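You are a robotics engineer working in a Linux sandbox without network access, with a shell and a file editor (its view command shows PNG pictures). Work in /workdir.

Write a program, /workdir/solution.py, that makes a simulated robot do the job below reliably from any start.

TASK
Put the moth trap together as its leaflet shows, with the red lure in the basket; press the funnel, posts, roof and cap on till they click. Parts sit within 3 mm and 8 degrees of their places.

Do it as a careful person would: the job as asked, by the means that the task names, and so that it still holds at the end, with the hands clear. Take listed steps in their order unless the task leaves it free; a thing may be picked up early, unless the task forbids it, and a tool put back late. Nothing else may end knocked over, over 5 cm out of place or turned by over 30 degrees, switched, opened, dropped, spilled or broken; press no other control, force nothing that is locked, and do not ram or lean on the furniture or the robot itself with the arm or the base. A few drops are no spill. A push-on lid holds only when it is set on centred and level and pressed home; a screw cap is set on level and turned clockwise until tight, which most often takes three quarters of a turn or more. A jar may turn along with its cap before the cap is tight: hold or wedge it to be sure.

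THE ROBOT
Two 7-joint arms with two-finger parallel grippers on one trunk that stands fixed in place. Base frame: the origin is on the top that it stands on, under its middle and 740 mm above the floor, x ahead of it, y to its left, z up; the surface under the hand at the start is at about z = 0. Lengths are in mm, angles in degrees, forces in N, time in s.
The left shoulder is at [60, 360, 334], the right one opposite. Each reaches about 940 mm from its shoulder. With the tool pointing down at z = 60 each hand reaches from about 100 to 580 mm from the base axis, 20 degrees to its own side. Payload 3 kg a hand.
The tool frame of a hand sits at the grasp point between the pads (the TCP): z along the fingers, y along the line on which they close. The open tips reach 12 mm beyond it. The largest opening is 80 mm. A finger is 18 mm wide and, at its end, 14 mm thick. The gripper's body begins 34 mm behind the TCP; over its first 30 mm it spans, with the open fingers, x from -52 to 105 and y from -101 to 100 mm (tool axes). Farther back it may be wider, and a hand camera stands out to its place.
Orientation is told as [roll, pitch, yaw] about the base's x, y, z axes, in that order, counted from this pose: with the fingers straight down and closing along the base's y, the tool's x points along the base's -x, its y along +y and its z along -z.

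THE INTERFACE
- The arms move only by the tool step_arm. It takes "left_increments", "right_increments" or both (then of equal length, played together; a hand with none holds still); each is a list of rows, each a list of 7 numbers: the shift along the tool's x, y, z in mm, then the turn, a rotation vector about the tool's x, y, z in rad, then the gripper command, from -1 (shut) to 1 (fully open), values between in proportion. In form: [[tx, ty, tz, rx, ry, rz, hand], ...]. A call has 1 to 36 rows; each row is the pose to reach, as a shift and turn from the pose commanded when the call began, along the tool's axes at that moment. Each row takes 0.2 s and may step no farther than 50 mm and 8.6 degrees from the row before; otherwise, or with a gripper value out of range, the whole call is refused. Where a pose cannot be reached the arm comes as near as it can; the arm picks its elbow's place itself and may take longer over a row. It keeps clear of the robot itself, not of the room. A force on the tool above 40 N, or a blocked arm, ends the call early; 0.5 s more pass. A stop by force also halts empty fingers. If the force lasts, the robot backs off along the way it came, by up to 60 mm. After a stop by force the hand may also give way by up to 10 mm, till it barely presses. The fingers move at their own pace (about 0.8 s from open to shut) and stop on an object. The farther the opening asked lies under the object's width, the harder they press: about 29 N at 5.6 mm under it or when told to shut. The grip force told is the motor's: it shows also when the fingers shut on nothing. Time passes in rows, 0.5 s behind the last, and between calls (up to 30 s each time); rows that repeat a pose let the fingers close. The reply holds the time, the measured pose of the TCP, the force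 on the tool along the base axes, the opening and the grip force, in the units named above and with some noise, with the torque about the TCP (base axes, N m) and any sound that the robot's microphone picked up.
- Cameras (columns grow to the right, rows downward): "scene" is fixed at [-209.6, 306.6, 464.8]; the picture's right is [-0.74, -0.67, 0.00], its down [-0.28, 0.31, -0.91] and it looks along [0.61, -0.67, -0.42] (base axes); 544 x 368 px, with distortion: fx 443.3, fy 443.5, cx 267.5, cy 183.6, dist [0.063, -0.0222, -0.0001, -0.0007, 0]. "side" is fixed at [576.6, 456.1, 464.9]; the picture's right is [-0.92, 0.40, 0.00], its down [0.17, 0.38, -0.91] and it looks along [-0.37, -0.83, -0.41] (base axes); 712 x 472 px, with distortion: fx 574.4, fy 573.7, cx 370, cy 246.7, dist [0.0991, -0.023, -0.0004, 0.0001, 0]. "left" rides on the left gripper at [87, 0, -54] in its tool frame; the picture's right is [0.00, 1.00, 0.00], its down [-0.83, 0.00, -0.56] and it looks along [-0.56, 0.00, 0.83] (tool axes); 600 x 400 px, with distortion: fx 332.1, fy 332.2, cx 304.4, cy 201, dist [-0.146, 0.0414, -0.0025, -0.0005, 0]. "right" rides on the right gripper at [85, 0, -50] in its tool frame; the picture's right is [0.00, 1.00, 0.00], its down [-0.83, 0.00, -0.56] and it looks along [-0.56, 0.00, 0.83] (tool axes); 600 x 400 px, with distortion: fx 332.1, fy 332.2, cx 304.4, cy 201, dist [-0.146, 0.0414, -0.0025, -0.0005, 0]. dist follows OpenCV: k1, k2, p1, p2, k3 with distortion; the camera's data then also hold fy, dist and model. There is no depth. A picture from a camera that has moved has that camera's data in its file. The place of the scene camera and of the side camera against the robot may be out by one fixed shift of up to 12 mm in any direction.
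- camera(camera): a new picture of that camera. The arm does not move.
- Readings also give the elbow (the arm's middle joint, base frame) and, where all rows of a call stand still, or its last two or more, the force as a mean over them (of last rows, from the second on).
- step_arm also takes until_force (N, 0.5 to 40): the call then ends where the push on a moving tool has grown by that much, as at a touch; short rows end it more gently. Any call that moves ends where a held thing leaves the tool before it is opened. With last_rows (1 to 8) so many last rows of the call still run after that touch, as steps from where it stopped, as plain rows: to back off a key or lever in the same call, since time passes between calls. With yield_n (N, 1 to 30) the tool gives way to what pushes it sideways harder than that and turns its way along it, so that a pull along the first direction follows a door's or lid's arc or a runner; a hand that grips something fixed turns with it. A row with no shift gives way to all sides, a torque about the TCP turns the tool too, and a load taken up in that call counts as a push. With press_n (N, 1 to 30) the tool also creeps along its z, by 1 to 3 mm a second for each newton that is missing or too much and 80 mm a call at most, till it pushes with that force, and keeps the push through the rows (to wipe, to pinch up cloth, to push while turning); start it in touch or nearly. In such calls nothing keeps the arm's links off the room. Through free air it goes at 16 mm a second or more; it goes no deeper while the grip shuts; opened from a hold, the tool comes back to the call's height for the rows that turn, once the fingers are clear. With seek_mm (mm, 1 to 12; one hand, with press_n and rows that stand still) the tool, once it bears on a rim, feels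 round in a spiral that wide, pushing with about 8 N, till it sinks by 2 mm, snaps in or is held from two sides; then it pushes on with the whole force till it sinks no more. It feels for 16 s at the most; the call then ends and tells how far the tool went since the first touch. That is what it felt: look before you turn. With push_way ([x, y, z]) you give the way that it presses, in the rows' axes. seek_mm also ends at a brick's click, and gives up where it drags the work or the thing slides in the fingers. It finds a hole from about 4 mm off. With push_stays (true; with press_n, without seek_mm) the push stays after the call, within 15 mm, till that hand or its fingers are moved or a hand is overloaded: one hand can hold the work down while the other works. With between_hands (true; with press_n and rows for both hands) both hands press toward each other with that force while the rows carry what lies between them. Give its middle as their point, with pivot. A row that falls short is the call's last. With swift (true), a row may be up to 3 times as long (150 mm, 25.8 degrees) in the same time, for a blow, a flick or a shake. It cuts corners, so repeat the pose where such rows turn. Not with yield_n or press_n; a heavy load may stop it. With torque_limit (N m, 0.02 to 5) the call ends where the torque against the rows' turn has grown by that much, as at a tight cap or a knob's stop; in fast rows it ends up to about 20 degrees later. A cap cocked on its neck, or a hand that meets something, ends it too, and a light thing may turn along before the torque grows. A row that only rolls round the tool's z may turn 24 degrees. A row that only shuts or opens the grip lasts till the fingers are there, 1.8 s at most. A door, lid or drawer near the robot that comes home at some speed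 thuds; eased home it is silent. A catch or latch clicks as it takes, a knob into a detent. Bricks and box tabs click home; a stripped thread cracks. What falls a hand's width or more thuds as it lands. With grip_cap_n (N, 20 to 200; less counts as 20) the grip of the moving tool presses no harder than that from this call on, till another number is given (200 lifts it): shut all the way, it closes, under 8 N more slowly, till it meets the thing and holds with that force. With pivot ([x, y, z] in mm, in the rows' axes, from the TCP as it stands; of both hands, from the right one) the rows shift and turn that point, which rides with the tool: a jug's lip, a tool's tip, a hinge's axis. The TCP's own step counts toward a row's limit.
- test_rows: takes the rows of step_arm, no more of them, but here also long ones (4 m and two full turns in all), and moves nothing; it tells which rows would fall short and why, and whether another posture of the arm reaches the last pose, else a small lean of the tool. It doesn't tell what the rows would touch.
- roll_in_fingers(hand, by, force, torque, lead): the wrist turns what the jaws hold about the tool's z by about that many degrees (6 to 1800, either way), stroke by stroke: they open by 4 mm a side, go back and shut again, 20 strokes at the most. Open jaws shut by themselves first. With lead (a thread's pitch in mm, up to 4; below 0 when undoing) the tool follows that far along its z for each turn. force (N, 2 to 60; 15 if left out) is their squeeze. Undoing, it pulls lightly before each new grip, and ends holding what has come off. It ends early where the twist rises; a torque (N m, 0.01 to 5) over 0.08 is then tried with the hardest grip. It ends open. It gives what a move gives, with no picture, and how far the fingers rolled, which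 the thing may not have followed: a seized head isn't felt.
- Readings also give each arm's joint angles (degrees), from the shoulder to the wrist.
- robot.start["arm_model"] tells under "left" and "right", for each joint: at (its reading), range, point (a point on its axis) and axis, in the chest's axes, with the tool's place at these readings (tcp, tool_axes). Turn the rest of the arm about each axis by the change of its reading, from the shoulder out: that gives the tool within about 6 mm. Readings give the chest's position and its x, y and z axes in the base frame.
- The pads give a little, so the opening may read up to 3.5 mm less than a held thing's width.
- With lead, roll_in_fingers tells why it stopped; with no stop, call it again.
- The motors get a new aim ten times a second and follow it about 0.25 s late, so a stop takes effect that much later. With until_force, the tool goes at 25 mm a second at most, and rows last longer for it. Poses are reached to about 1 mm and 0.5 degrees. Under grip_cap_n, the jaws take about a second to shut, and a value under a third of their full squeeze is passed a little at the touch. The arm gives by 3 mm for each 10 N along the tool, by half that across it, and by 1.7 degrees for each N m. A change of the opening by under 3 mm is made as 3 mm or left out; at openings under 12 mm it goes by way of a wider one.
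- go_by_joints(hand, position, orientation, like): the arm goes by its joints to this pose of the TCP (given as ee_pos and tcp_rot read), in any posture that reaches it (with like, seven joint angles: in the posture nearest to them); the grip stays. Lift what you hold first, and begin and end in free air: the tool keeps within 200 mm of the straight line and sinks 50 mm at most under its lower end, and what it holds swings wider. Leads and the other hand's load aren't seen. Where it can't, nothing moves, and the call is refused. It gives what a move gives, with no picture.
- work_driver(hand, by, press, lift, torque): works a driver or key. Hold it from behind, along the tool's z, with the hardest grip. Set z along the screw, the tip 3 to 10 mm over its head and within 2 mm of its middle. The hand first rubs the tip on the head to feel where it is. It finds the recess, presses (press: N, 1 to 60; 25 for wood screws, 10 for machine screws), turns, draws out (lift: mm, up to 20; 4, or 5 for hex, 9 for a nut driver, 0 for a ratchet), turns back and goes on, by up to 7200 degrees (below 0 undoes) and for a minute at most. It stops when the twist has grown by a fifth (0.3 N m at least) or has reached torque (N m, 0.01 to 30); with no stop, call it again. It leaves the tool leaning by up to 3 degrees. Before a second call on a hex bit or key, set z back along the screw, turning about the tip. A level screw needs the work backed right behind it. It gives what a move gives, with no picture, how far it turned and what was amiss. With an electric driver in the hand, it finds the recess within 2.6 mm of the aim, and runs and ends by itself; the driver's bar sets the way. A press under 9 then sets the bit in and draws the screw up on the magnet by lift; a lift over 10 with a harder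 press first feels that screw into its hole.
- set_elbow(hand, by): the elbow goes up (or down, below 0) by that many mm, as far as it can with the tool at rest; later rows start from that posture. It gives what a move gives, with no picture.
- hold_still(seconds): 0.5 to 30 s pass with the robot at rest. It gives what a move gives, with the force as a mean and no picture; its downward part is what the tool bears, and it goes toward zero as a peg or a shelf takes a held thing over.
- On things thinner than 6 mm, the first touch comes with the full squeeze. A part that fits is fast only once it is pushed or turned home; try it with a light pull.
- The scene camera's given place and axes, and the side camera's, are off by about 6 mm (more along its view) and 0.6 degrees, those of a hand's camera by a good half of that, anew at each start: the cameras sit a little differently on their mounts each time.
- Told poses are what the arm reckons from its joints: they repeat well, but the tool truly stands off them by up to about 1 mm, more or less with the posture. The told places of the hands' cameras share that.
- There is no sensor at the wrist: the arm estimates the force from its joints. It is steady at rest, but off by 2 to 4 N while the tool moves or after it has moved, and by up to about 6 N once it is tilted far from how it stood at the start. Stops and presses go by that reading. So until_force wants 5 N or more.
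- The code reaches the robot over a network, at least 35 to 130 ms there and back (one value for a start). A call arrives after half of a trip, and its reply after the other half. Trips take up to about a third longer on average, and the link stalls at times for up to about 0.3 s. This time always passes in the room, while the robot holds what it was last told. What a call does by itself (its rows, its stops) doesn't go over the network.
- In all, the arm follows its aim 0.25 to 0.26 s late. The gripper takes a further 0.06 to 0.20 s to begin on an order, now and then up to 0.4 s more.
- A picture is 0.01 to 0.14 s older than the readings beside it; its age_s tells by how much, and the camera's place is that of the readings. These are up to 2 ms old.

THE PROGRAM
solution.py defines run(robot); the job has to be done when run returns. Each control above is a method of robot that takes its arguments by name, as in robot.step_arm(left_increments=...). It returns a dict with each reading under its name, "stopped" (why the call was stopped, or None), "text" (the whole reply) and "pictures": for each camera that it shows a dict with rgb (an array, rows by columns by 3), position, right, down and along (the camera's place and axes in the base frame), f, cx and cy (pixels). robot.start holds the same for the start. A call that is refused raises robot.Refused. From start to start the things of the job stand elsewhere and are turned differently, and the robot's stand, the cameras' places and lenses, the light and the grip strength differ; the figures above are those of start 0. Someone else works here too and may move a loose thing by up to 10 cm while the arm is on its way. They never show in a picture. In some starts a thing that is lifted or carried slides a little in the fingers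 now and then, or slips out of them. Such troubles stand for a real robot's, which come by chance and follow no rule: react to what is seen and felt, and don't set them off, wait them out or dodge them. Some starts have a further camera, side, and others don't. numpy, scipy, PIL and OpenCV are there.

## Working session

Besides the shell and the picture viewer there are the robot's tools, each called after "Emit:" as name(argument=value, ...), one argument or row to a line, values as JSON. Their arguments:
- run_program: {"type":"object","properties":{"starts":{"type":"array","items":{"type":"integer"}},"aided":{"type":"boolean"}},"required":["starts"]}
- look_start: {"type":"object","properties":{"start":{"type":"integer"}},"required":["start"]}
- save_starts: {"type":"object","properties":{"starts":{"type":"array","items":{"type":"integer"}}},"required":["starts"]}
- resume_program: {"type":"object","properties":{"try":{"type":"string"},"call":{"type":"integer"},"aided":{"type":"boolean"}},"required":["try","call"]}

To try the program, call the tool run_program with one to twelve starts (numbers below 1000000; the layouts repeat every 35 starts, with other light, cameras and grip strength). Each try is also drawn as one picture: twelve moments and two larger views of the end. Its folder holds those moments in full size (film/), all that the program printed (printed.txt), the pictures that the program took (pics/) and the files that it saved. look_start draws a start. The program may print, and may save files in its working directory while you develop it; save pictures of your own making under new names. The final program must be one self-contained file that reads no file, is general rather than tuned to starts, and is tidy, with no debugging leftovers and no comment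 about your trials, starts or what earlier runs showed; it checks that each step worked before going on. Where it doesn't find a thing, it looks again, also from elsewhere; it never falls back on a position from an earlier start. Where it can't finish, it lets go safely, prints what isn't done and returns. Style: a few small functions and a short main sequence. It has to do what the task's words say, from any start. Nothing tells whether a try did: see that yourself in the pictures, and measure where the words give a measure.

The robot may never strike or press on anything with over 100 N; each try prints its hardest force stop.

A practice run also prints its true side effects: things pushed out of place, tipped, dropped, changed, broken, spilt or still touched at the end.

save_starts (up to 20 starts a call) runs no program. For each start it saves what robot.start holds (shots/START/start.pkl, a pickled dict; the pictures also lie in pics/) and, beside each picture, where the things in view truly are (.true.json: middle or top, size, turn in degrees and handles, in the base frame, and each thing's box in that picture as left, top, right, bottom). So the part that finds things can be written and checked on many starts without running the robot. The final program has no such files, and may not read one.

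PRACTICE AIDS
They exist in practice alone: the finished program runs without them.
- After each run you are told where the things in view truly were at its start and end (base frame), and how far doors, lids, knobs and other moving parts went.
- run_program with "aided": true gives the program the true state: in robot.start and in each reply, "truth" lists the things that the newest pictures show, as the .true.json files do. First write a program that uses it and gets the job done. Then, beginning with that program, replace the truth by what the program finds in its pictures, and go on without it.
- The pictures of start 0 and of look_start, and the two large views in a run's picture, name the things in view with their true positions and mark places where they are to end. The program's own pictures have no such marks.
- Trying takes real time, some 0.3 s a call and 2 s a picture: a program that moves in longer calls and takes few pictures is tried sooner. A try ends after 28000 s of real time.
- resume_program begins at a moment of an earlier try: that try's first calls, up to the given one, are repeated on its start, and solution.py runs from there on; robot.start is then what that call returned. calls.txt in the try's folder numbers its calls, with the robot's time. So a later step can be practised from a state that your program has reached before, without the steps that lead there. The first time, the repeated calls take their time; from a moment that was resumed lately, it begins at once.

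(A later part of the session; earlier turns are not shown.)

```bash
cd /workdir; cat dev/p1.py dev/p2.py
```

```text
"""Puts the moth trap together with the right arm, guided by its hand camera and its sense of force.

Lengths are in mm and angles in degrees. A pose is a 4 x 4 matrix in the base frame.
"""
from itertools import product

import cv2
import numpy as np
from scipy.ndimage import distance_transform_edt
from scipy.sparse.csgraph import dijkstra
from scipy.spatial.transform import Rotation


class Trouble(Exception):
    """A step did not work."""


class Lost(Trouble):
    """The held part is no longer in the fingers."""


# ---------------------------------------------------------------- poses and kinematics

def spin(axis, angle):
    """Rotation matrices about axis 0, 1 or 2, for one angle or an array of them."""
    angle = np.radians(angle)
    i, j = (axis + 1) % 3, (axis + 2) % 3
    m = np.zeros(np.shape(angle) + (3, 3))
    m[..., axis, axis] = 1
    m[..., i, i] = m[..., j, j] = np.cos(angle)
    m[..., j, i], m[..., i, j] = np.sin(angle), -np.sin(angle)
    return m


def frame(place=(0, 0, 0), turn=np.eye(3)):
    pose = np.eye(4)
    pose[:3, :3], pose[:3, 3] = turn, place
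    return pose


def nudge(change):
    """The pose for a small shift and a turn, given as six numbers."""
    return frame(change[:3], Rotation.from_rotvec(np.radians(change[3:])).as_matrix())


def carry(pose, points):
    return np.asarray(points) @ pose[:3, :3].T + pose[:3, 3]


def raised(pose, height):
    return frame((0, 0, height)) @ pose


def tilt_of(pose):
    return np.degrees(np.arccos(np.clip(pose[2, 2], -1, 1)))


def yaw_of(pose):
    return np.degrees(np.arctan2(pose[1, 0], pose[0, 0]))


def lying(pose):
    return 45 < tilt_of(pose) < 160


def slid(pose, toward):
    """A pose, shifted along the table and turned about the upright so that it comes nearest to another."""
    return frame((*toward[:2, 3], pose[2, 3]), spin(2, yaw_of(toward @ np.linalg.inv(pose))) @ pose[:3, :3])


DOWN = np.diag([-1.0, 1.0, -1.0])


def tool_pose(place, yaw=0, pitch=0, roll=0):
    return frame(place, spin(2, yaw) @ spin(1, pitch) @ spin(0, roll) @ DOWN)


SHOULDER = np.array([60.0, -360.0, 334.0])
UPPER_ARM, FOREARM, HAND = np.array([82.5, 0, 316]), np.array([-82.5, 0, 384]), np.array([-88.0, 0, 207])
LIMITS = np.array([[-164, -99, -164, 6, -164, -33, -209], [164, 99, 164, 174, 164, 179, 119]])


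def links(q):
    """(origin, axes) of the seven links at joint angles q; the last is the tool."""
    axes = [spin(2, q[..., 0])]
    for joint in range(1, 7):
        axes.append(axes[-1] @ spin(2 - joint % 2, q[..., joint]))
    elbow = SHOULDER + axes[2] @ UPPER_ARM
    wrist = elbow + axes[3] @ FOREARM
    shoulder = np.broadcast_to(SHOULDER, elbow.shape)
    return list(zip((shoulder, shoulder, elbow, elbow, wrist, wrist, wrist + axes[5] @ HAND), axes))


def slack(q):
    """How far the joints are from their nearest limit."""
    return np.minimum(q - LIMITS[0], LIMITS[1] - q).min(-1)


def dexterity(q):
    """How far the arm is from a singular posture, where it neither moves nor feels well."""
    origins, axes = zip(*links(q))
    origins, axes = np.array(origins)[[0, 0, 0, 3, 4, 4, 6]], np.array([m[..., 2 - joint % 2] for joint, m in enumerate(axes)])
    jacobian = np.concatenate([np.cross(axes, origins[-1] - origins) / 300, axes], -1)
    return np.linalg.svd(np.moveaxis(jacobian, 0, -1), compute_uv=False)[..., -1]


def postures(pose, step=3.0):
    """The joint angles that reach a tool pose, for every step of the last joint."""
    q7 = np.tile(np.arange(LIMITS[0, 6], LIMITS[1, 6], step), 2)
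    link6 = pose[:3, :3] @ spin(2, -q7)
    reach = pose[:3, 3] - link6 @ HAND - SHOULDER
    a, b = np.linalg.norm(UPPER_ARM), np.linalg.norm(FOREARM)
    with np.errstate(invalid="ignore"):
        bend = np.arccos(((reach ** 2).sum(1) - a * a - b * b) / (2 * a * b))
        q4 = np.degrees(bend + np.arccos(UPPER_ARM @ FOREARM / (a * b)))
        in4, in6 = spin(1, -q4) @ UPPER_ARM + FOREARM, np.einsum("nji,nj->ni", link6, reach)
        q5 = np.degrees(np.arcsin(-in6[:, 1] / in4[:, 0]))
    q5[len(q5) // 2:] = -q5[len(q5) // 2:] % 360 - 180
    q6 = np.arctan2(np.cos(np.radians(q5)) * in4[:, 0], in4[:, 2]) - np.arctan2(in6[:, 0], in6[:, 2])
    q6 = (np.degrees(q6) + 90) % 360 - 90
    m = link6 @ spin(1, -q6) @ spin(2, -q5) @ spin(1, -q4)
    q = np.concatenate([np.c_[np.degrees(np.arctan2(s * m[:, 1, 2], s * m[:, 0, 2])),
                              np.degrees(s * np.arccos(m[:, 2, 2].clip(-1, 1))),
                              np.degrees(np.arctan2(s * m[:, 2, 1], -s * m[:, 2, 0])), q4, q5, q6, q7]
                        for s in (1, -1)])
    return q[slack(q) > 1]


# ---------------------------------------------------------------- keeping clear

# Balls (x, y, z, radius) that cover each link, in its own axes.
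LINK_BALLS = [
    [(0, -70, 0, 60), (0, -25, -40, 58), (0, 0, -120, 58), (0, 0, -170, 58)],
    [(0, 70, 0, 60), (0, 25, 40, 58), (0, 0, 120, 58), (0, 0, 180, 58)],
    [(-82, 0, -70, 56), (0, 55, 0, 56)],
    [(0, -55, 0, 56), (-82, 0, 80, 58)],
    [(0, 0, -220, 58), (0, 45, -175, 50), (0, 82, -120, 34), (0, 90, -70, 36), (0, 80, 0, 52)],
    [(0, 0, 0, 52), (-45, 0, 0, 50), (-88, 0, -30, 50), (-88, 0, 25, 48)],
    [(0, 0, -130, 46), (0, -65, -122, 28), (87, 0, -58, 24), (50, 0, -78, 14), (-36, 0, -66, 22)]
    + [(0, y, z, r) for y in range(-80, 81, 32) for z, r in ((-56, 23), (-92, 29))],
]
# The wider berth that the controller keeps between the hand's ends and the robot's body.
HAND_GUARD = [(0, y, z, r) for y in (-80, 80) for z, r in ((-56, 55), (-92, 61))]
# Upright cylinders (x, y, radius, top) of the robot's fixed parts: both bases and the mast's foot.
STAND = [(60, -360, 74, 70), (60, -360, 62, 150), (0, -360, 92, 100), (30, 360, 130, 420), (-10, 0, 62, 100)]
MAST = [(-20 - 0.27 * z, 0, z, 36) for z in range(100, 800, 40)]
LEAFLET_LEAN, LEAFLET_TO_WALL = 0.5, 195


def place_balls(origin, axes, balls):
    balls = np.array(balls, float)
    centres = origin[:, None] + np.einsum("nij,kj->nki", axes, balls[:, :3])
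    return np.concatenate([centres, np.broadcast_to(balls[:, 3:], centres.shape[:2] + (1,))], 2)


def finger_balls(opening):
    return [(0, side * (opening / 2 + y), z, r) for side in (-1, 1) for y, z, r in ((7, 3, 9), (10, -12, 12), (14, -26, 13))]


CELL = 3.0
TABLE = np.stack(np.meshgrid(np.arange(-45, 620, CELL), np.arange(-800, 420, CELL), 0.0, indexing="ij"), -1)[:, :, 0]
TABLE_X, TABLE_Y = TABLE[:, 0, 0], TABLE[0, :, 1]
COARSE = TABLE[::3, ::3]


class Room:
    """What the arm keeps clear of: the side wall at a y, the leaflet with its foot at an x, and heights on the coarse grid."""

    def __init__(self, wall, leaflet, heights):
        self.wall, self.leaflet, self.heights = wall, leaflet, heights
        free = np.arange(0, 400, 3 * CELL) >= heights[..., None]
        free[0, -1, 0] = False
        self.to_clutter = 3 * CELL * (distance_transform_edt(free) - 0.5)

    def clearance(self, q, obstacles, hand_balls, floor=0):
        """The smallest gap between the arm, with these further balls on its hand, and the room or itself."""
        chain = links(q)
        placed = [place_balls(*link, balls) for link, balls in zip(chain, LINK_BALLS[:6] + [LINK_BALLS[6] + hand_balls])]
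        balls = np.concatenate(placed[2:], 1)
        x, y, z, r = np.moveaxis(balls, 2, 0)
        cells = np.int32((balls[..., :3] - COARSE[0, 0]) / (3 * CELL) + 0.5).clip(0, np.array(self.to_clutter.shape) - 1)
        gaps = [z - floor, y - self.wall, (self.leaflet + LEAFLET_LEAN * z - x) / np.hypot(1, LEAFLET_LEAN),
                self.leaflet + LEAFLET_TO_WALL - x, self.to_clutter[tuple(np.moveaxis(cells, 2, 0))]]
        for cx, cy, radius, top in STAND + obstacles:
            out, over = np.hypot(x - cx, y - cy) - radius, z - top
            gaps.append(np.hypot(out.clip(0), over.clip(0)) + np.maximum(out, over).clip(None, 0))
        far = np.concatenate(placed[4:] + [place_balls(*chain[6], HAND_GUARD)], 1)[:, :, None]
        near = np.concatenate(placed[:2] + [np.broadcast_to(MAST, (len(q), len(MAST), 4))], 1)[:, None]
        own = np.linalg.norm(far[..., :3] - near[..., :3], axis=3) - far[..., 3] - near[..., 3]
        return np.minimum((np.min(gaps, 0) - r).min(1), own.min((1, 2)) - 10)


JOINT_COST = np.array([1, 1.2, 0.7, 1.2, 0.5, 0.5, 0.2])


def route(start, goal, clearance, rng, margin=25):
    """Joint waypoints from start to goal along which the arm keeps the margin, save near the two ends."""
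    ends = np.array([start, goal])
    end_gaps = clearance(ends) - 2

    def free(q):
        from_ends = np.linalg.norm((q[:, None] - ends) * JOINT_COST, axis=2)
        upright = links(q)[-1][1][:, 2, 2] < max(-0.5, links(ends)[-1][1][:, 2, 2].max() + 0.1)
        return upright & (clearance(q) >= np.minimum(margin, (end_gaps + 0.4 * from_ends).min(1)))

    def passable(a, b):
        return free(np.linspace(a, b, 3 + int(np.abs((b - a) * JOINT_COST).max() / 2))).all()

    if passable(start, goal):
        return [goal]
    share = rng.uniform(-0.3, 1.3, (900, 1)).clip(0, 1)
    nodes = start + share * (goal - start) + rng.normal(size=(900, 7)) * rng.uniform(3, 30, (900, 1))
    nodes = nodes[slack(nodes) > 3]
    nodes = np.concatenate([ends, nodes[free(nodes)][:220]])
    cost = np.linalg.norm((nodes[:, None] - nodes) * JOINT_COST, axis=2) + 8
    cost += cost ** 2 / 400
    checked = set()
    for _ in range(1200):
        length, before = dijkstra(cost, indices=1, return_predecessors=True)
        if np.isinf(length[0]):
            break
        path = [0]
        while path[-1] != 1:
            path.append(before[path[-1]])
        for i, j in set(zip(path, path[1:])) - checked:
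            checked.add((i, j))
            if not passable(nodes[i], nodes[j]):
                cost[i, j] = cost[j, i] = np.inf
                break
        else:
            return list(nodes[path[1:]])
    return None


# ---------------------------------------------------------------- the arm

class Arm:
    """The right arm: where it is, what it carries, and its moves."""

    def __init__(self, robot, obstacles):
        self.robot, self.obstacles, self.rng = robot, obstacles, np.random.default_rng(0)
        self.room = Room(SHOULDER[1] - 170, 460, np.where(COARSE[..., 0] > 200, 160, 0))
        self.load, self.held_width, self.grip, self.heard, self.shunned = [], 0, 1.0, "", []
        self.take(robot.start)

    def take(self, reply):
        roll, pitch, yaw = reply["right_tcp_rot"]
        self.pose = tool_pose(reply["right_ee_pos"], yaw, pitch, roll)
        self.q, self.opening = np.array(reply["right_joint angles"]), reply["right_opening"]
        self.stopped = reply["stopped"]
        self.heard += reply["text"]
        TRACE(self, reply)  #dev
        if self.load and self.grip < -0.99 and ("left the tool" in reply["text"] or self.opening < self.held_width - 4):
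            raise Lost("the part slipped out of the fingers")

    def clearance(self, q):
        return self.room.clearance(q, self.obstacles(), finger_balls(self.opening) + self.load)

    def rate(self, pose, rise=0, fingers=None):
        """What it costs to work at a tool pose, and the joint angles for that pose raised by rise.

        Fingers is the opening and the obstacles that the fingers have to keep clear of at the pose itself.
        """
        low, high = postures(pose), postures(raised(pose, rise))
        if not len(low) or not len(high):
            return np.inf, None
        high = high[np.abs(low[:, None] - high).sum(2).argmin(1)]
        lean = np.abs(np.sin(np.radians(low[:, 1])) * np.sin(np.radians(low[:, 2])))
        cost = (2 * (8 - np.minimum(slack(low), slack(high))).clip(0) + 60 * lean + 20 * (np.abs(low[:, 4]) > 90)
                + 0.03 * (np.abs(high - self.q) * JOINT_COST).sum(1) + 3 * (np.abs(low - high).max(1) - 30).clip(0))
        for q in self.shunned:
            cost += 25 * (np.abs(high - q).max(1) < 20)
        few = np.argsort(cost)[:30]
        low, high, cost = low[few], high[few], cost[few]
        gap = np.minimum(self.room.clearance(low, self.obstacles(), []), self.clearance(high) + 5)
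        if fingers:
            gap = np.minimum(gap, self.room.clearance(low, fingers[1], finger_balls(fingers[0]), -50) + 12)
        cost += 150 * (0.22 - dexterity(low)).clip(0) + 0.7 * (22 - gap).clip(0) + 4 * (10 - gap).clip(0)
        self.why = gap[cost.argmin()], dexterity(low)[cost.argmin()]  #dev
        return (cost.min(), high[cost.argmin()]) if gap[cost.argmin()] > -3 else (np.inf, None)

    def cheapest(self, options, rise=0, fingers=None):
        """Of (pose, cost) options, the whole cost of the best one, its index, and the joint angles over it."""
        best = (np.inf, None, None)
        for index, (pose, extra) in sorted(enumerate(options), key=lambda option: option[1][1]):
            if best[0] > extra + 3:
                cost, q = self.rate(pose, rise, fingers)
                if cost + extra < best[0]:
                    best = (cost + extra, index, q)
                    self.best_why = self.why  #dev
        return best

    def approach(self, options, rise=0, fingers=None):
        """Goes over the best of these (pose, cost) options and tells its index."""
        for _ in range(3):
            cost, index, q = self.cheapest(options, rise, fingers)
            if q is None:
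                break
            LOG("   choose", round(cost), "gap, dex", np.round(self.best_why, 2).tolist(), q.round())  #dev
            if self.travel(q):
                return index
            self.shunned.append(q)
        raise Trouble("the arm cannot get there without touching something")

    def travel(self, goal):
        """Goes to these joint angles, round whatever is in the way; tells whether the arm has got there."""
        for margin in (20, 20, 15, 15, 10, 10):
            waypoints = route(self.q, goal, self.clearance, self.rng, margin)
            if waypoints is not None and all(self.swing(q) for q in waypoints):
                return True
        return False

    def swing(self, goal):
        """Turns the joints evenly to these angles; tells whether the arm has followed."""
        pieces = 1 + int(np.abs((goal - self.q) * JOINT_COST).max() / 45)
        for q in np.linspace(self.q, goal, pieces + 1)[1:]:
            place, axes = links(q)[-1]
            angles = Rotation.from_matrix(axes @ DOWN).as_euler("xyz", degrees=True)
            try:
                self.take(self.robot.go_by_joints(hand="right", position=place.tolist(),
                                                  orientation=angles.tolist(), like=q.tolist()))
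            except self.robot.Refused:
                LOG("   refused", q.round(), self.clearance(q[None]))  #dev
                between = np.linspace(self.q, q, 3 + min(33, int(np.abs(q - self.q).sum() / 7)))[1:]
                self.follow([frame(*links(step)[-1]) for step in between])
            if self.stopped:
                raise Trouble("the arm was stopped on its way")
            if max(np.linalg.norm(a[0] - b[0]) for a, b in zip(links(q), links(self.q))) > 50 or abs(q[4] - self.q[4]) > 60:
                LOG("   strayed", q.round())  #dev
                return False
        return True

    def follow(self, poses, **options):
        """Takes the tool through poses that lie close to each other, one in each row."""
        changes = np.linalg.inv(self.pose) @ poses
        rows = np.c_[changes[:, :3, 3], Rotation.from_matrix(changes[:, :3, :3]).as_rotvec(), np.full(len(poses), self.grip)]
        self.take(self.robot.step_arm(right_increments=rows.tolist(), **options))

    def step(self, goal, pace=15, wait=0, **options):
        """Moves the tool straight to a pose, by pace mm a row, and stays for wait rows."""
        change = np.linalg.inv(self.pose) @ goal
        change = np.r_[change[:3, 3], Rotation.from_matrix(change[:3, :3]).as_rotvec(degrees=True)]
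        count = 1 + int(max(np.linalg.norm(change[:3]) / pace, np.linalg.norm(change[3:]) / 6))
        shares = np.r_[np.linspace(0, 1, min(count, 36 - wait) + 1)[1:], np.ones(wait)]
        self.follow([self.pose @ nudge(share * change) for share in shares], **options)

    def miss(self, goal):
        return np.linalg.norm(self.pose[:3, 3] - goal[:3, 3])

    def press(self, force, **options):
        """Pushes straight down for two seconds."""
        self.step(self.pose, wait=10, press_n=force, push_way=(-self.pose[2, :3]).tolist(), **options)

    def clicked(self):
        return "snap" in self.heard or "click" in self.heard

    def open_to(self, width):
        self.grip = float(np.clip(width / 40 - 1, -1, 1))
        self.step(self.pose)


def park_left_arm(robot):
    """Lifts the left hand and takes it to its own side."""
    reply = robot.start
    for goal in ([*reply["left_ee_pos"][:2], 450], [400, 380, 480]):
        roll, pitch, yaw = reply["left_tcp_rot"]
        shift = carry(np.linalg.inv(tool_pose(reply["left_ee_pos"], yaw, pitch, roll)), goal)
        shares = np.linspace(0, 1, 2 + int(np.linalg.norm(shift) / 40))[1:]
        reply = robot.step_arm(left_increments=[[*(share * shift).tolist(), 0, 0, 0, 1] for share in shares])
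    if reply["left_ee_pos"][1] < 250:
        raise Trouble("the left arm does not get out of the way")
```

```bash
cd /workdir; cat dev/p3.py dev/p4.py
```

```text
# ---------------------------------------------------------------- the parts

class Shape:
    """A body made of outlines of (radius, height), each turned about an upright axis at an offset along x."""

    def __init__(self, outline, socket=()):
        self.outlines = [(0, outline)] + [(side * SOCKETS_AT, socket) for side in (-1, 1) if socket]
        self.radius, self.height = np.max(outline + list(socket), 0)
        self.sections = []
        for offset, corners in self.outlines:
            section = np.zeros((900, 900), np.uint8)
            cv2.fillPoly(section, [np.int32([(10 * r if r else -9, 10 * z + 10) for r, z in corners])], 1)
            self.sections.append((offset, cv2.erode(section, np.ones((3, 3))) > 0))

    def holds(self, points):
        x, y, z = np.moveaxis(points, -1, 0)
        return np.any([section[np.int32(10 * z + 10.5).clip(0, 899), np.int32(10 * np.hypot(x - offset, y)).clip(0, 899)]
                       for offset, section in self.sections], 0)

    def edges(self, eye):
        """Points on the rims and on the contours seen from the eye, and the directions of these lines."""
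        points, ways = [], []
        for offset, corners in self.outlines:
            x, y, z = eye - (offset, 0, 0)
            for (r0, z0), (r1, z1) in zip(corners, corners[1:] + corners[:1]):
                if r0:
                    around = spin(2, np.arange(0, 360, 6 if r0 > 25 else 12))
                    points.append(around @ (r0, 0, z0) + (offset, 0, 0))
                    ways.append(around[:, :, 1])
                if r0 and z1 - z0 > 4:
                    half = np.arccos(np.clip((r0 + (r1 - r0) * (z - z0) / (z1 - z0)) / np.hypot(x, y), -1, 1))
                    for side in spin(2, np.degrees(np.arctan2(y, x) + np.array([half, -half]))):
                        line, way = along(side @ (r0, 0, z0), side @ (r1, 0, z1))
                        points.append(line + (offset, 0, 0))
                        ways.append(way)
        return np.concatenate(points), np.concatenate(ways)


def along(start, end, gap=1.5):
    """Points spread along a line, and its direction at each."""
    length = np.linalg.norm(np.subtract(end, start))
    points = np.linspace(start, end, 3 + min(int(length / gap), 20))[1:-1]
    return points, np.tile(np.subtract(end, start) / length, (len(points), 1))


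class Fingers:
    """The two fingers at an opening, in the tool's frame."""

    PAD_EDGES = [((8.9, 9.4, -4.5), (8.9, 9.4, 9)), ((8.9, 14.3, -4.5), (8.9, 14.3, 9)), ((8, 7.9, -5.5), (-7, 7.9, -5.5)),
                 ((8.9, 1.5, 10), (8.9, 9, 10)), ((-7.8, 1.5, -5.5), (-7.8, 7.5, -5.5))]

    def __init__(self, opening):
        self.opening = opening

    def holds(self, points):
        x, y, z = np.moveaxis(points, -1, 0)
        y, flare = np.abs(y) - self.opening / 2, np.maximum(0, -5 - z)
        return (np.abs(x) < 10.5 + 0.15 * flare) & (z < 12) & (y > -1) & (y < 16 + 0.6 * flare)

    def edges(self, eye):
        lines = [along(*(np.add(ends, (0, self.opening / 2, 0)) * (1, side, 1)), gap=0.7)
                 for ends in self.PAD_EDGES for side in (-1, 1)]
        return [np.concatenate(column) for column in zip(*lines)]


SOCKETS_AT = 46
BUCKET = Shape([(0, 0), (42.1, 0), (49.8, 75), (52.4, 75), (52.4, 84.3), (46.7, 84.1), (39.5, 3.5), (0, 3.5)])
FUNNEL = Shape([(18.9, 0), (22, 0), (37, 26), (58, 26), (58, 29.9), (33.8, 29.9)],
               [(5.1, 29.9), (9.4, 29.9), (9.4, 42), (5.1, 42)])
POST = Shape([(0, 0), (3.9, 0), (4.9, 1.3), (4.9, 12.9), (6.9, 12.9), (6.9, 57), (4.9, 57), (4.9, 68.7), (3.9, 70), (0, 70)])
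ROOF = Shape([(12.1, 0), (67.9, 0), (67.9, 3.8), (19.9, 3.8), (19.9, 15.7), (12.1, 15.7)],
             [(5.4, 3.8), (8.9, 3.8), (8.9, 10.5), (5.4, 10.5)])
BASKET = Shape([(0, 0), (10.7, 0), (11.6, 1.2), (11.6, 29.5), (15.9, 29.5), (15.9, 33.5), (11.6, 33.5), (11.6, 41.8),
                (8.8, 42.6), (8.8, 4), (0, 4)])
LURE = Shape([(0, 0), (5.9, 0), (5.9, 30.3), (0, 30.3)])
CAP = Shape([(0, 11), (11.7, 11), (11.7, 0), (15.4, 0), (15.5, 11.9), (7, 13.4), (4.7, 20.8), (8, 20.8), (8, 23.9), (0, 23.9)])


# ---------------------------------------------------------------- seeing

def camera_pose(picture):
    axes = np.transpose([picture["right"], picture["down"], picture["along"]])
    return frame(picture["position"], Rotation.from_matrix(axes).as_matrix())


class View:
    """A picture of the hand camera, with the poses of the camera and the tool."""

    def __init__(self, picture, eye, tool, opening):
        self.picture, self.eye, self.tool, self.opening = picture, eye, tool, opening
        sharp = edge_maps(picture["rgb"])
        self.edges = [sharp, cv2.GaussianBlur(sharp, (0, 0), 1) * 1.3, cv2.GaussianBlur(sharp, (0, 0), 2) * 2]

    def project(self, points):
        x, y, z = np.moveaxis(carry(np.linalg.inv(self.eye), points), -1, 0)
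        x, y = x / np.maximum(z, 1e-3), y / np.maximum(z, 1e-3)
        k1, k2, p1, p2, k3 = self.picture["dist"]
        r = np.minimum(x * x + y * y, 2)
        gain = 1 + r * (k1 + r * (k2 + r * k3)) + 2 * (p1 * y + p2 * x).clip(-0.1, 0.1)
        return np.stack([self.picture["f"] * (x * gain + p2 * r) + self.picture["cx"],
                         self.picture["fy"] * (y * gain + p1 * r) + self.picture["cy"]], -1)

    def shows(self, points, solids=()):
        """Which points lie in the picture and are not hidden by these (shape, pose) pairs."""
        seen = (np.abs(self.project(points) / self.picture["rgb"].shape[1::-1] - 0.5) < 0.49).all(-1)
        rays = self.eye[:3, 3] - points[seen]
        rays = points[seen, None] + (rays / np.linalg.norm(rays, axis=1)[:, None])[:, None] * RAY_STEPS[:, None]
        for shape, pose in solids:
            open_rays = ~shape.holds(carry(np.linalg.inv(pose), rays)).any(1)
            seen[seen], rays = open_rays, rays[open_rays]
        return seen


def edge_maps(rgb):
    """How sharp an edge lies at each pixel, from 0 to 1, in one picture for each of eight directions."""
    image = cv2.GaussianBlur(np.float32(rgb), (0, 0), 0.8)
    across, down = (cv2.Sobel(image, -1, *order, scale=1 / 8) for order in ((1, 0), (0, 1)))
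    grain = 1.5 + 0.025 * cv2.blur(image.mean(2), (9, 9))
    maps = []
    for angle in np.arange(8) * np.pi / 8:
        way = np.array([np.cos(angle), np.sin(angle)])
        offsets = np.stack(np.meshgrid(*[np.arange(-3, 4)] * 2), -1)
        beside, ahead = offsets @ (-way[1], way[0]), offsets @ way
        stroke = np.exp(-(ahead / 2.5) ** 2 - (beside / 0.5) ** 2)
        slope = np.linalg.norm(cv2.filter2D(np.float32(way[0] * down - way[1] * across), -1, stroke / stroke.sum()), axis=2)
        nearby = cv2.dilate(slope, np.ones((7, 7)))
        maps.append(slope ** 2 / (nearby + 1e-6) / (nearby + grain))
    return np.concatenate(maps)


RAY_STEPS = np.r_[np.arange(1, 20, 0.7), np.arange(20, 190, 1.7)]


def fit(view, bodies, pose, spread, hiding=()):
    """Lays (shape, relative pose) bodies onto the picture's edges, from a pose that is known to within spread.

    Gives the pose and how well the edges agree, from 0 to 1. With hiding=None every edge counts as seen.
    """
    rng, spread = np.random.default_rng(0), np.array(spread, float)
    change, quality = np.zeros(6), 0.0
    for scope, count, blurs in ((1.3, 8000, (2, 1, 1)), (0.25, 800, (1, 1, 0, 0)), (0.08, 400, (0, 0, 0, 0, 0))):
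        now = pose @ nudge(change)
        lines = [(shape.edges(carry(np.linalg.inv(now @ place), view.eye[:3, 3])), place) for shape, place in bodies]
        points = np.concatenate([carry(place, line[0]) for line, place in lines])
        ways = np.concatenate([line[1] @ place[:3, :3].T for line, place in lines])
        solids = [] if hiding is None else [(Fingers(view.opening), view.tool), *hiding, *((s, now @ p) for s, p in bodies)]
        seen = np.flatnonzero(view.shows(carry(now, points), solids))
        if len(seen) < 15:
            return pose, 0.0
        seen = rng.permutation(seen)[:200 if scope > 1 else 600]
        points, pixels = points[seen], view.project(carry(now, points[seen]))
        across, down = (view.project(carry(now, points + 0.01 * ways[seen])) - pixels).T
        slopes = np.array([view.project(carry(pose @ nudge(change + 0.01 * unit), points)) - pixels for unit in np.eye(6)]) / 0.01
        pixels[:, 1] += np.round(np.arctan2(down, across) * 8 / np.pi) % 8 * len(view.picture["rgb"])
        trials = rng.normal(size=(count, 6)) * spread * scope
        for blur in blurs:
            at = np.float32(pixels + np.tensordot(trials, slopes, 1))
            agreement = cv2.remap(view.edges[blur], at, None, cv2.INTER_LINEAR if blur else cv2.INTER_CUBIC).mean(1)
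            best = np.argsort((((trials + change) / spread) ** 2).sum(1) - 200 * agreement)[:20]
            step, quality = trials[best[0]], agreement[best[0]]
            scatter = rng.normal(size=(400, 20)) @ (trials[best] - trials[best].mean(0)) / 7
            trials = np.r_[trials[best], np.repeat(trials[best], 20, 0) + scatter]
        change += step
    return pose @ nudge(change), quality


# ---------------------------------------------------------------- finding things on the table

def from_above(view, image, height=0.0, grid=TABLE):
    """An image of the view, redrawn on the table's grid as if it lay at this height."""
    return cv2.remap(np.float32(image), np.float32(view.project(grid + (0, 0, height))), None, cv2.INTER_LINEAR)


def uncovered(view, solids):
    """1 at the pixels that neither the fingers nor these (shape, pose) pairs cover."""
    mask = np.ones(view.picture["rgb"].shape[:2], np.uint8)
    finger = np.array([(x, view.opening / 2 + y, z) for x in (-11, 12) for y, z in ((-1, 12), (16, 12), (-1, -20), (36, -30))])
    hulls = [carry(view.tool, finger * (1, side, 1)) for side in (-1, 1)]
    hulls += [carry(pose, shape.edges(np.array([1e3, 0, 0]))[0]) for shape, pose in solids]
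    for points in hulls:
        if view.shows(points).any():
            cv2.fillConvexPoly(mask, cv2.convexHull(np.int32(view.project(points).clip(-3000, 3000))), 0)
    return cv2.erode(mask, np.ones((7, 7)))


def log_colours(view):
    return np.log(cv2.blur(np.float32(view.picture["rgb"]), (3, 3)) + 4)


def table_colour(views):
    """The usual log colour of the stretch of table ahead of the arm."""
    points = TABLE[(TABLE_X > 200) & (TABLE_X < 440)][::4, (TABLE_Y > -500) & (TABLE_Y < 100)].reshape(-1, 3)
    pixels = [np.int32(view.project(points[view.shows(points)])) for view in views]
    return np.median(np.concatenate([log_colours(view)[at[:, 1], at[:, 0]] for view, at in zip(views, pixels)]), 0)


def likeness(view, grey, colour):
    """How much each pixel looks like a colour, from 0 to 1, where the table has the log colour grey."""
    red, light, blue = np.moveaxis(log_colours(view) - grey, 2, 0)
    red, blue = red - light, blue - light
    neutral = np.minimum(0.2 - np.abs(red), 0.35 + blue) / 0.1
    return {"yellow": np.minimum(-0.45 - blue, 0.5 - red) / 0.2, "green": (-0.06 - red) / 0.15, "red": (red - 0.45) / 0.25,
            "pale": np.minimum(np.minimum(0.32 - red, 0.2 + red), 0.75 + blue) / 0.1,
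            "white": np.minimum(neutral, 0.4 + light / 1.3), "grey": np.minimum(neutral, (0.6 - np.abs(light)) / 0.1)}[colour].clip(0, 1)


def likely_places(views, grey, shape, colour, rest, known, allowed):
    """The poses, best first, at which a body in a rest pose, turned any way, is filled with its colour and ringed by another."""
    rests = [frame(turn=spin(2, turn)) @ rest for turn in range(0, 360, 20 if lying(rest) else 360)]
    masks = [uncovered(view, known) for view in views]
    images = [np.dstack([likeness(view, grey, colour) * mask, mask]) for view, mask in zip(views, masks)]
    low, high = np.percentile(carry(rest, shape.edges(np.array([1e3, 0, 0]))[0])[:, 2], (0, 100))
    heights = high - np.array([2, 0.3 * (high - low), 0.5 * (high - low), 0.8 * (high - low)])
    span = CELL * np.arange(-30, 31)
    scores = np.zeros((len(rests),) + allowed.shape)
    for height in heights:
        total = sum(from_above(view, image, height) for view, image in zip(views, images))
        plane = np.stack(np.meshgrid(span, span, height, indexing="ij"), -1)[:, :, 0]
        for score, turned in zip(scores, rests):
            inside = shape.holds(carry(np.linalg.inv(turned), plane))
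            away = cv2.distanceTransform(np.uint8(~inside), cv2.DIST_L2, 3) * CELL
            fill, ring = (cv2.filter2D(total, -1, kernel / kernel.sum()) for kernel in (inside, (away > 5) & (away < 14)))
            share = [both[..., 0] / (both[..., 1] + 1e-3) for both in (fill, ring)]
            score += (share[0] - share[1]) * np.minimum(fill[..., 1], ring[..., 1]).clip(0, 0.7) / 0.7 / len(heights)
    best = np.float32(scores.max(0) * allowed)
    peaks = np.argwhere((best == cv2.dilate(best, np.ones((7, 7)))) & (best > max(0.03, 0.3 * best.max())))
    peaks = sorted(map(tuple, peaks), key=lambda cell: -best[cell])[:12 if colour == "white" else 4]
    return [frame(TABLE[cell]) @ rests[scores[:, cell[0], cell[1]].argmax()] for cell in peaks]


def survey_room(views, grey):
    """The y of the wall's foot and the x of the leaflet's foot: where the grey of the table ends."""
    masks = [uncovered(view, []) for view in views]
    total = sum(from_above(view, np.dstack([(log_colours(view) - grey) * mask[..., None], mask])) for view, mask in zip(views, masks))
    red, light, blue = np.moveaxis(total[..., :3] / (total[..., 3:] + 1e-3), 2, 0)
    steps = [np.median((blue - red)[(TABLE_X > 200) & (TABLE_X < 450)], 0), np.median(light[:, (TABLE_Y > -400) & (TABLE_Y < -100)], 1)]
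    steps = [np.convolve(profile, [1, 1, 1, 0, -1, -1, -1], "same") for profile in steps]
    return TABLE_Y[np.argmax(steps[0] * (TABLE_Y < -450))], TABLE_X[np.argmax(steps[1] * (TABLE_X > 380) * (TABLE_X < 600))]


def clutter_heights(views, grey, known):
    """On every third cell of the grid, how high something other than the known parts may stand."""
    images = []
    for view in views:
        mask = uncovered(view, known)
        smooth = view.edges[0].reshape(8, *mask.shape).max(0) < 0.45
        calm = cv2.erode(np.uint8(smooth & (likeness(view, grey, "grey") > 0.3)), np.ones((3, 3)))
        _, patches, sizes, _ = cv2.connectedComponentsWithStats(calm, connectivity=4)
        images.append(np.dstack([calm * mask * (sizes[patches, 4] > 3000), mask]))
    standing, heights = True, 0
    for height in range(0, 260, 10):
        bare, seen = np.moveaxis(sum(from_above(view, image, height, COARSE) for view, image in zip(views, images)), 2, 0)
        standing = standing & (bare < 0.5) & ((seen > 0.5) | (height > 0))
        heights = heights + 10 * standing
    return cv2.morphologyEx(np.float32(heights), cv2.MORPH_OPEN, np.ones((3, 3)))
```

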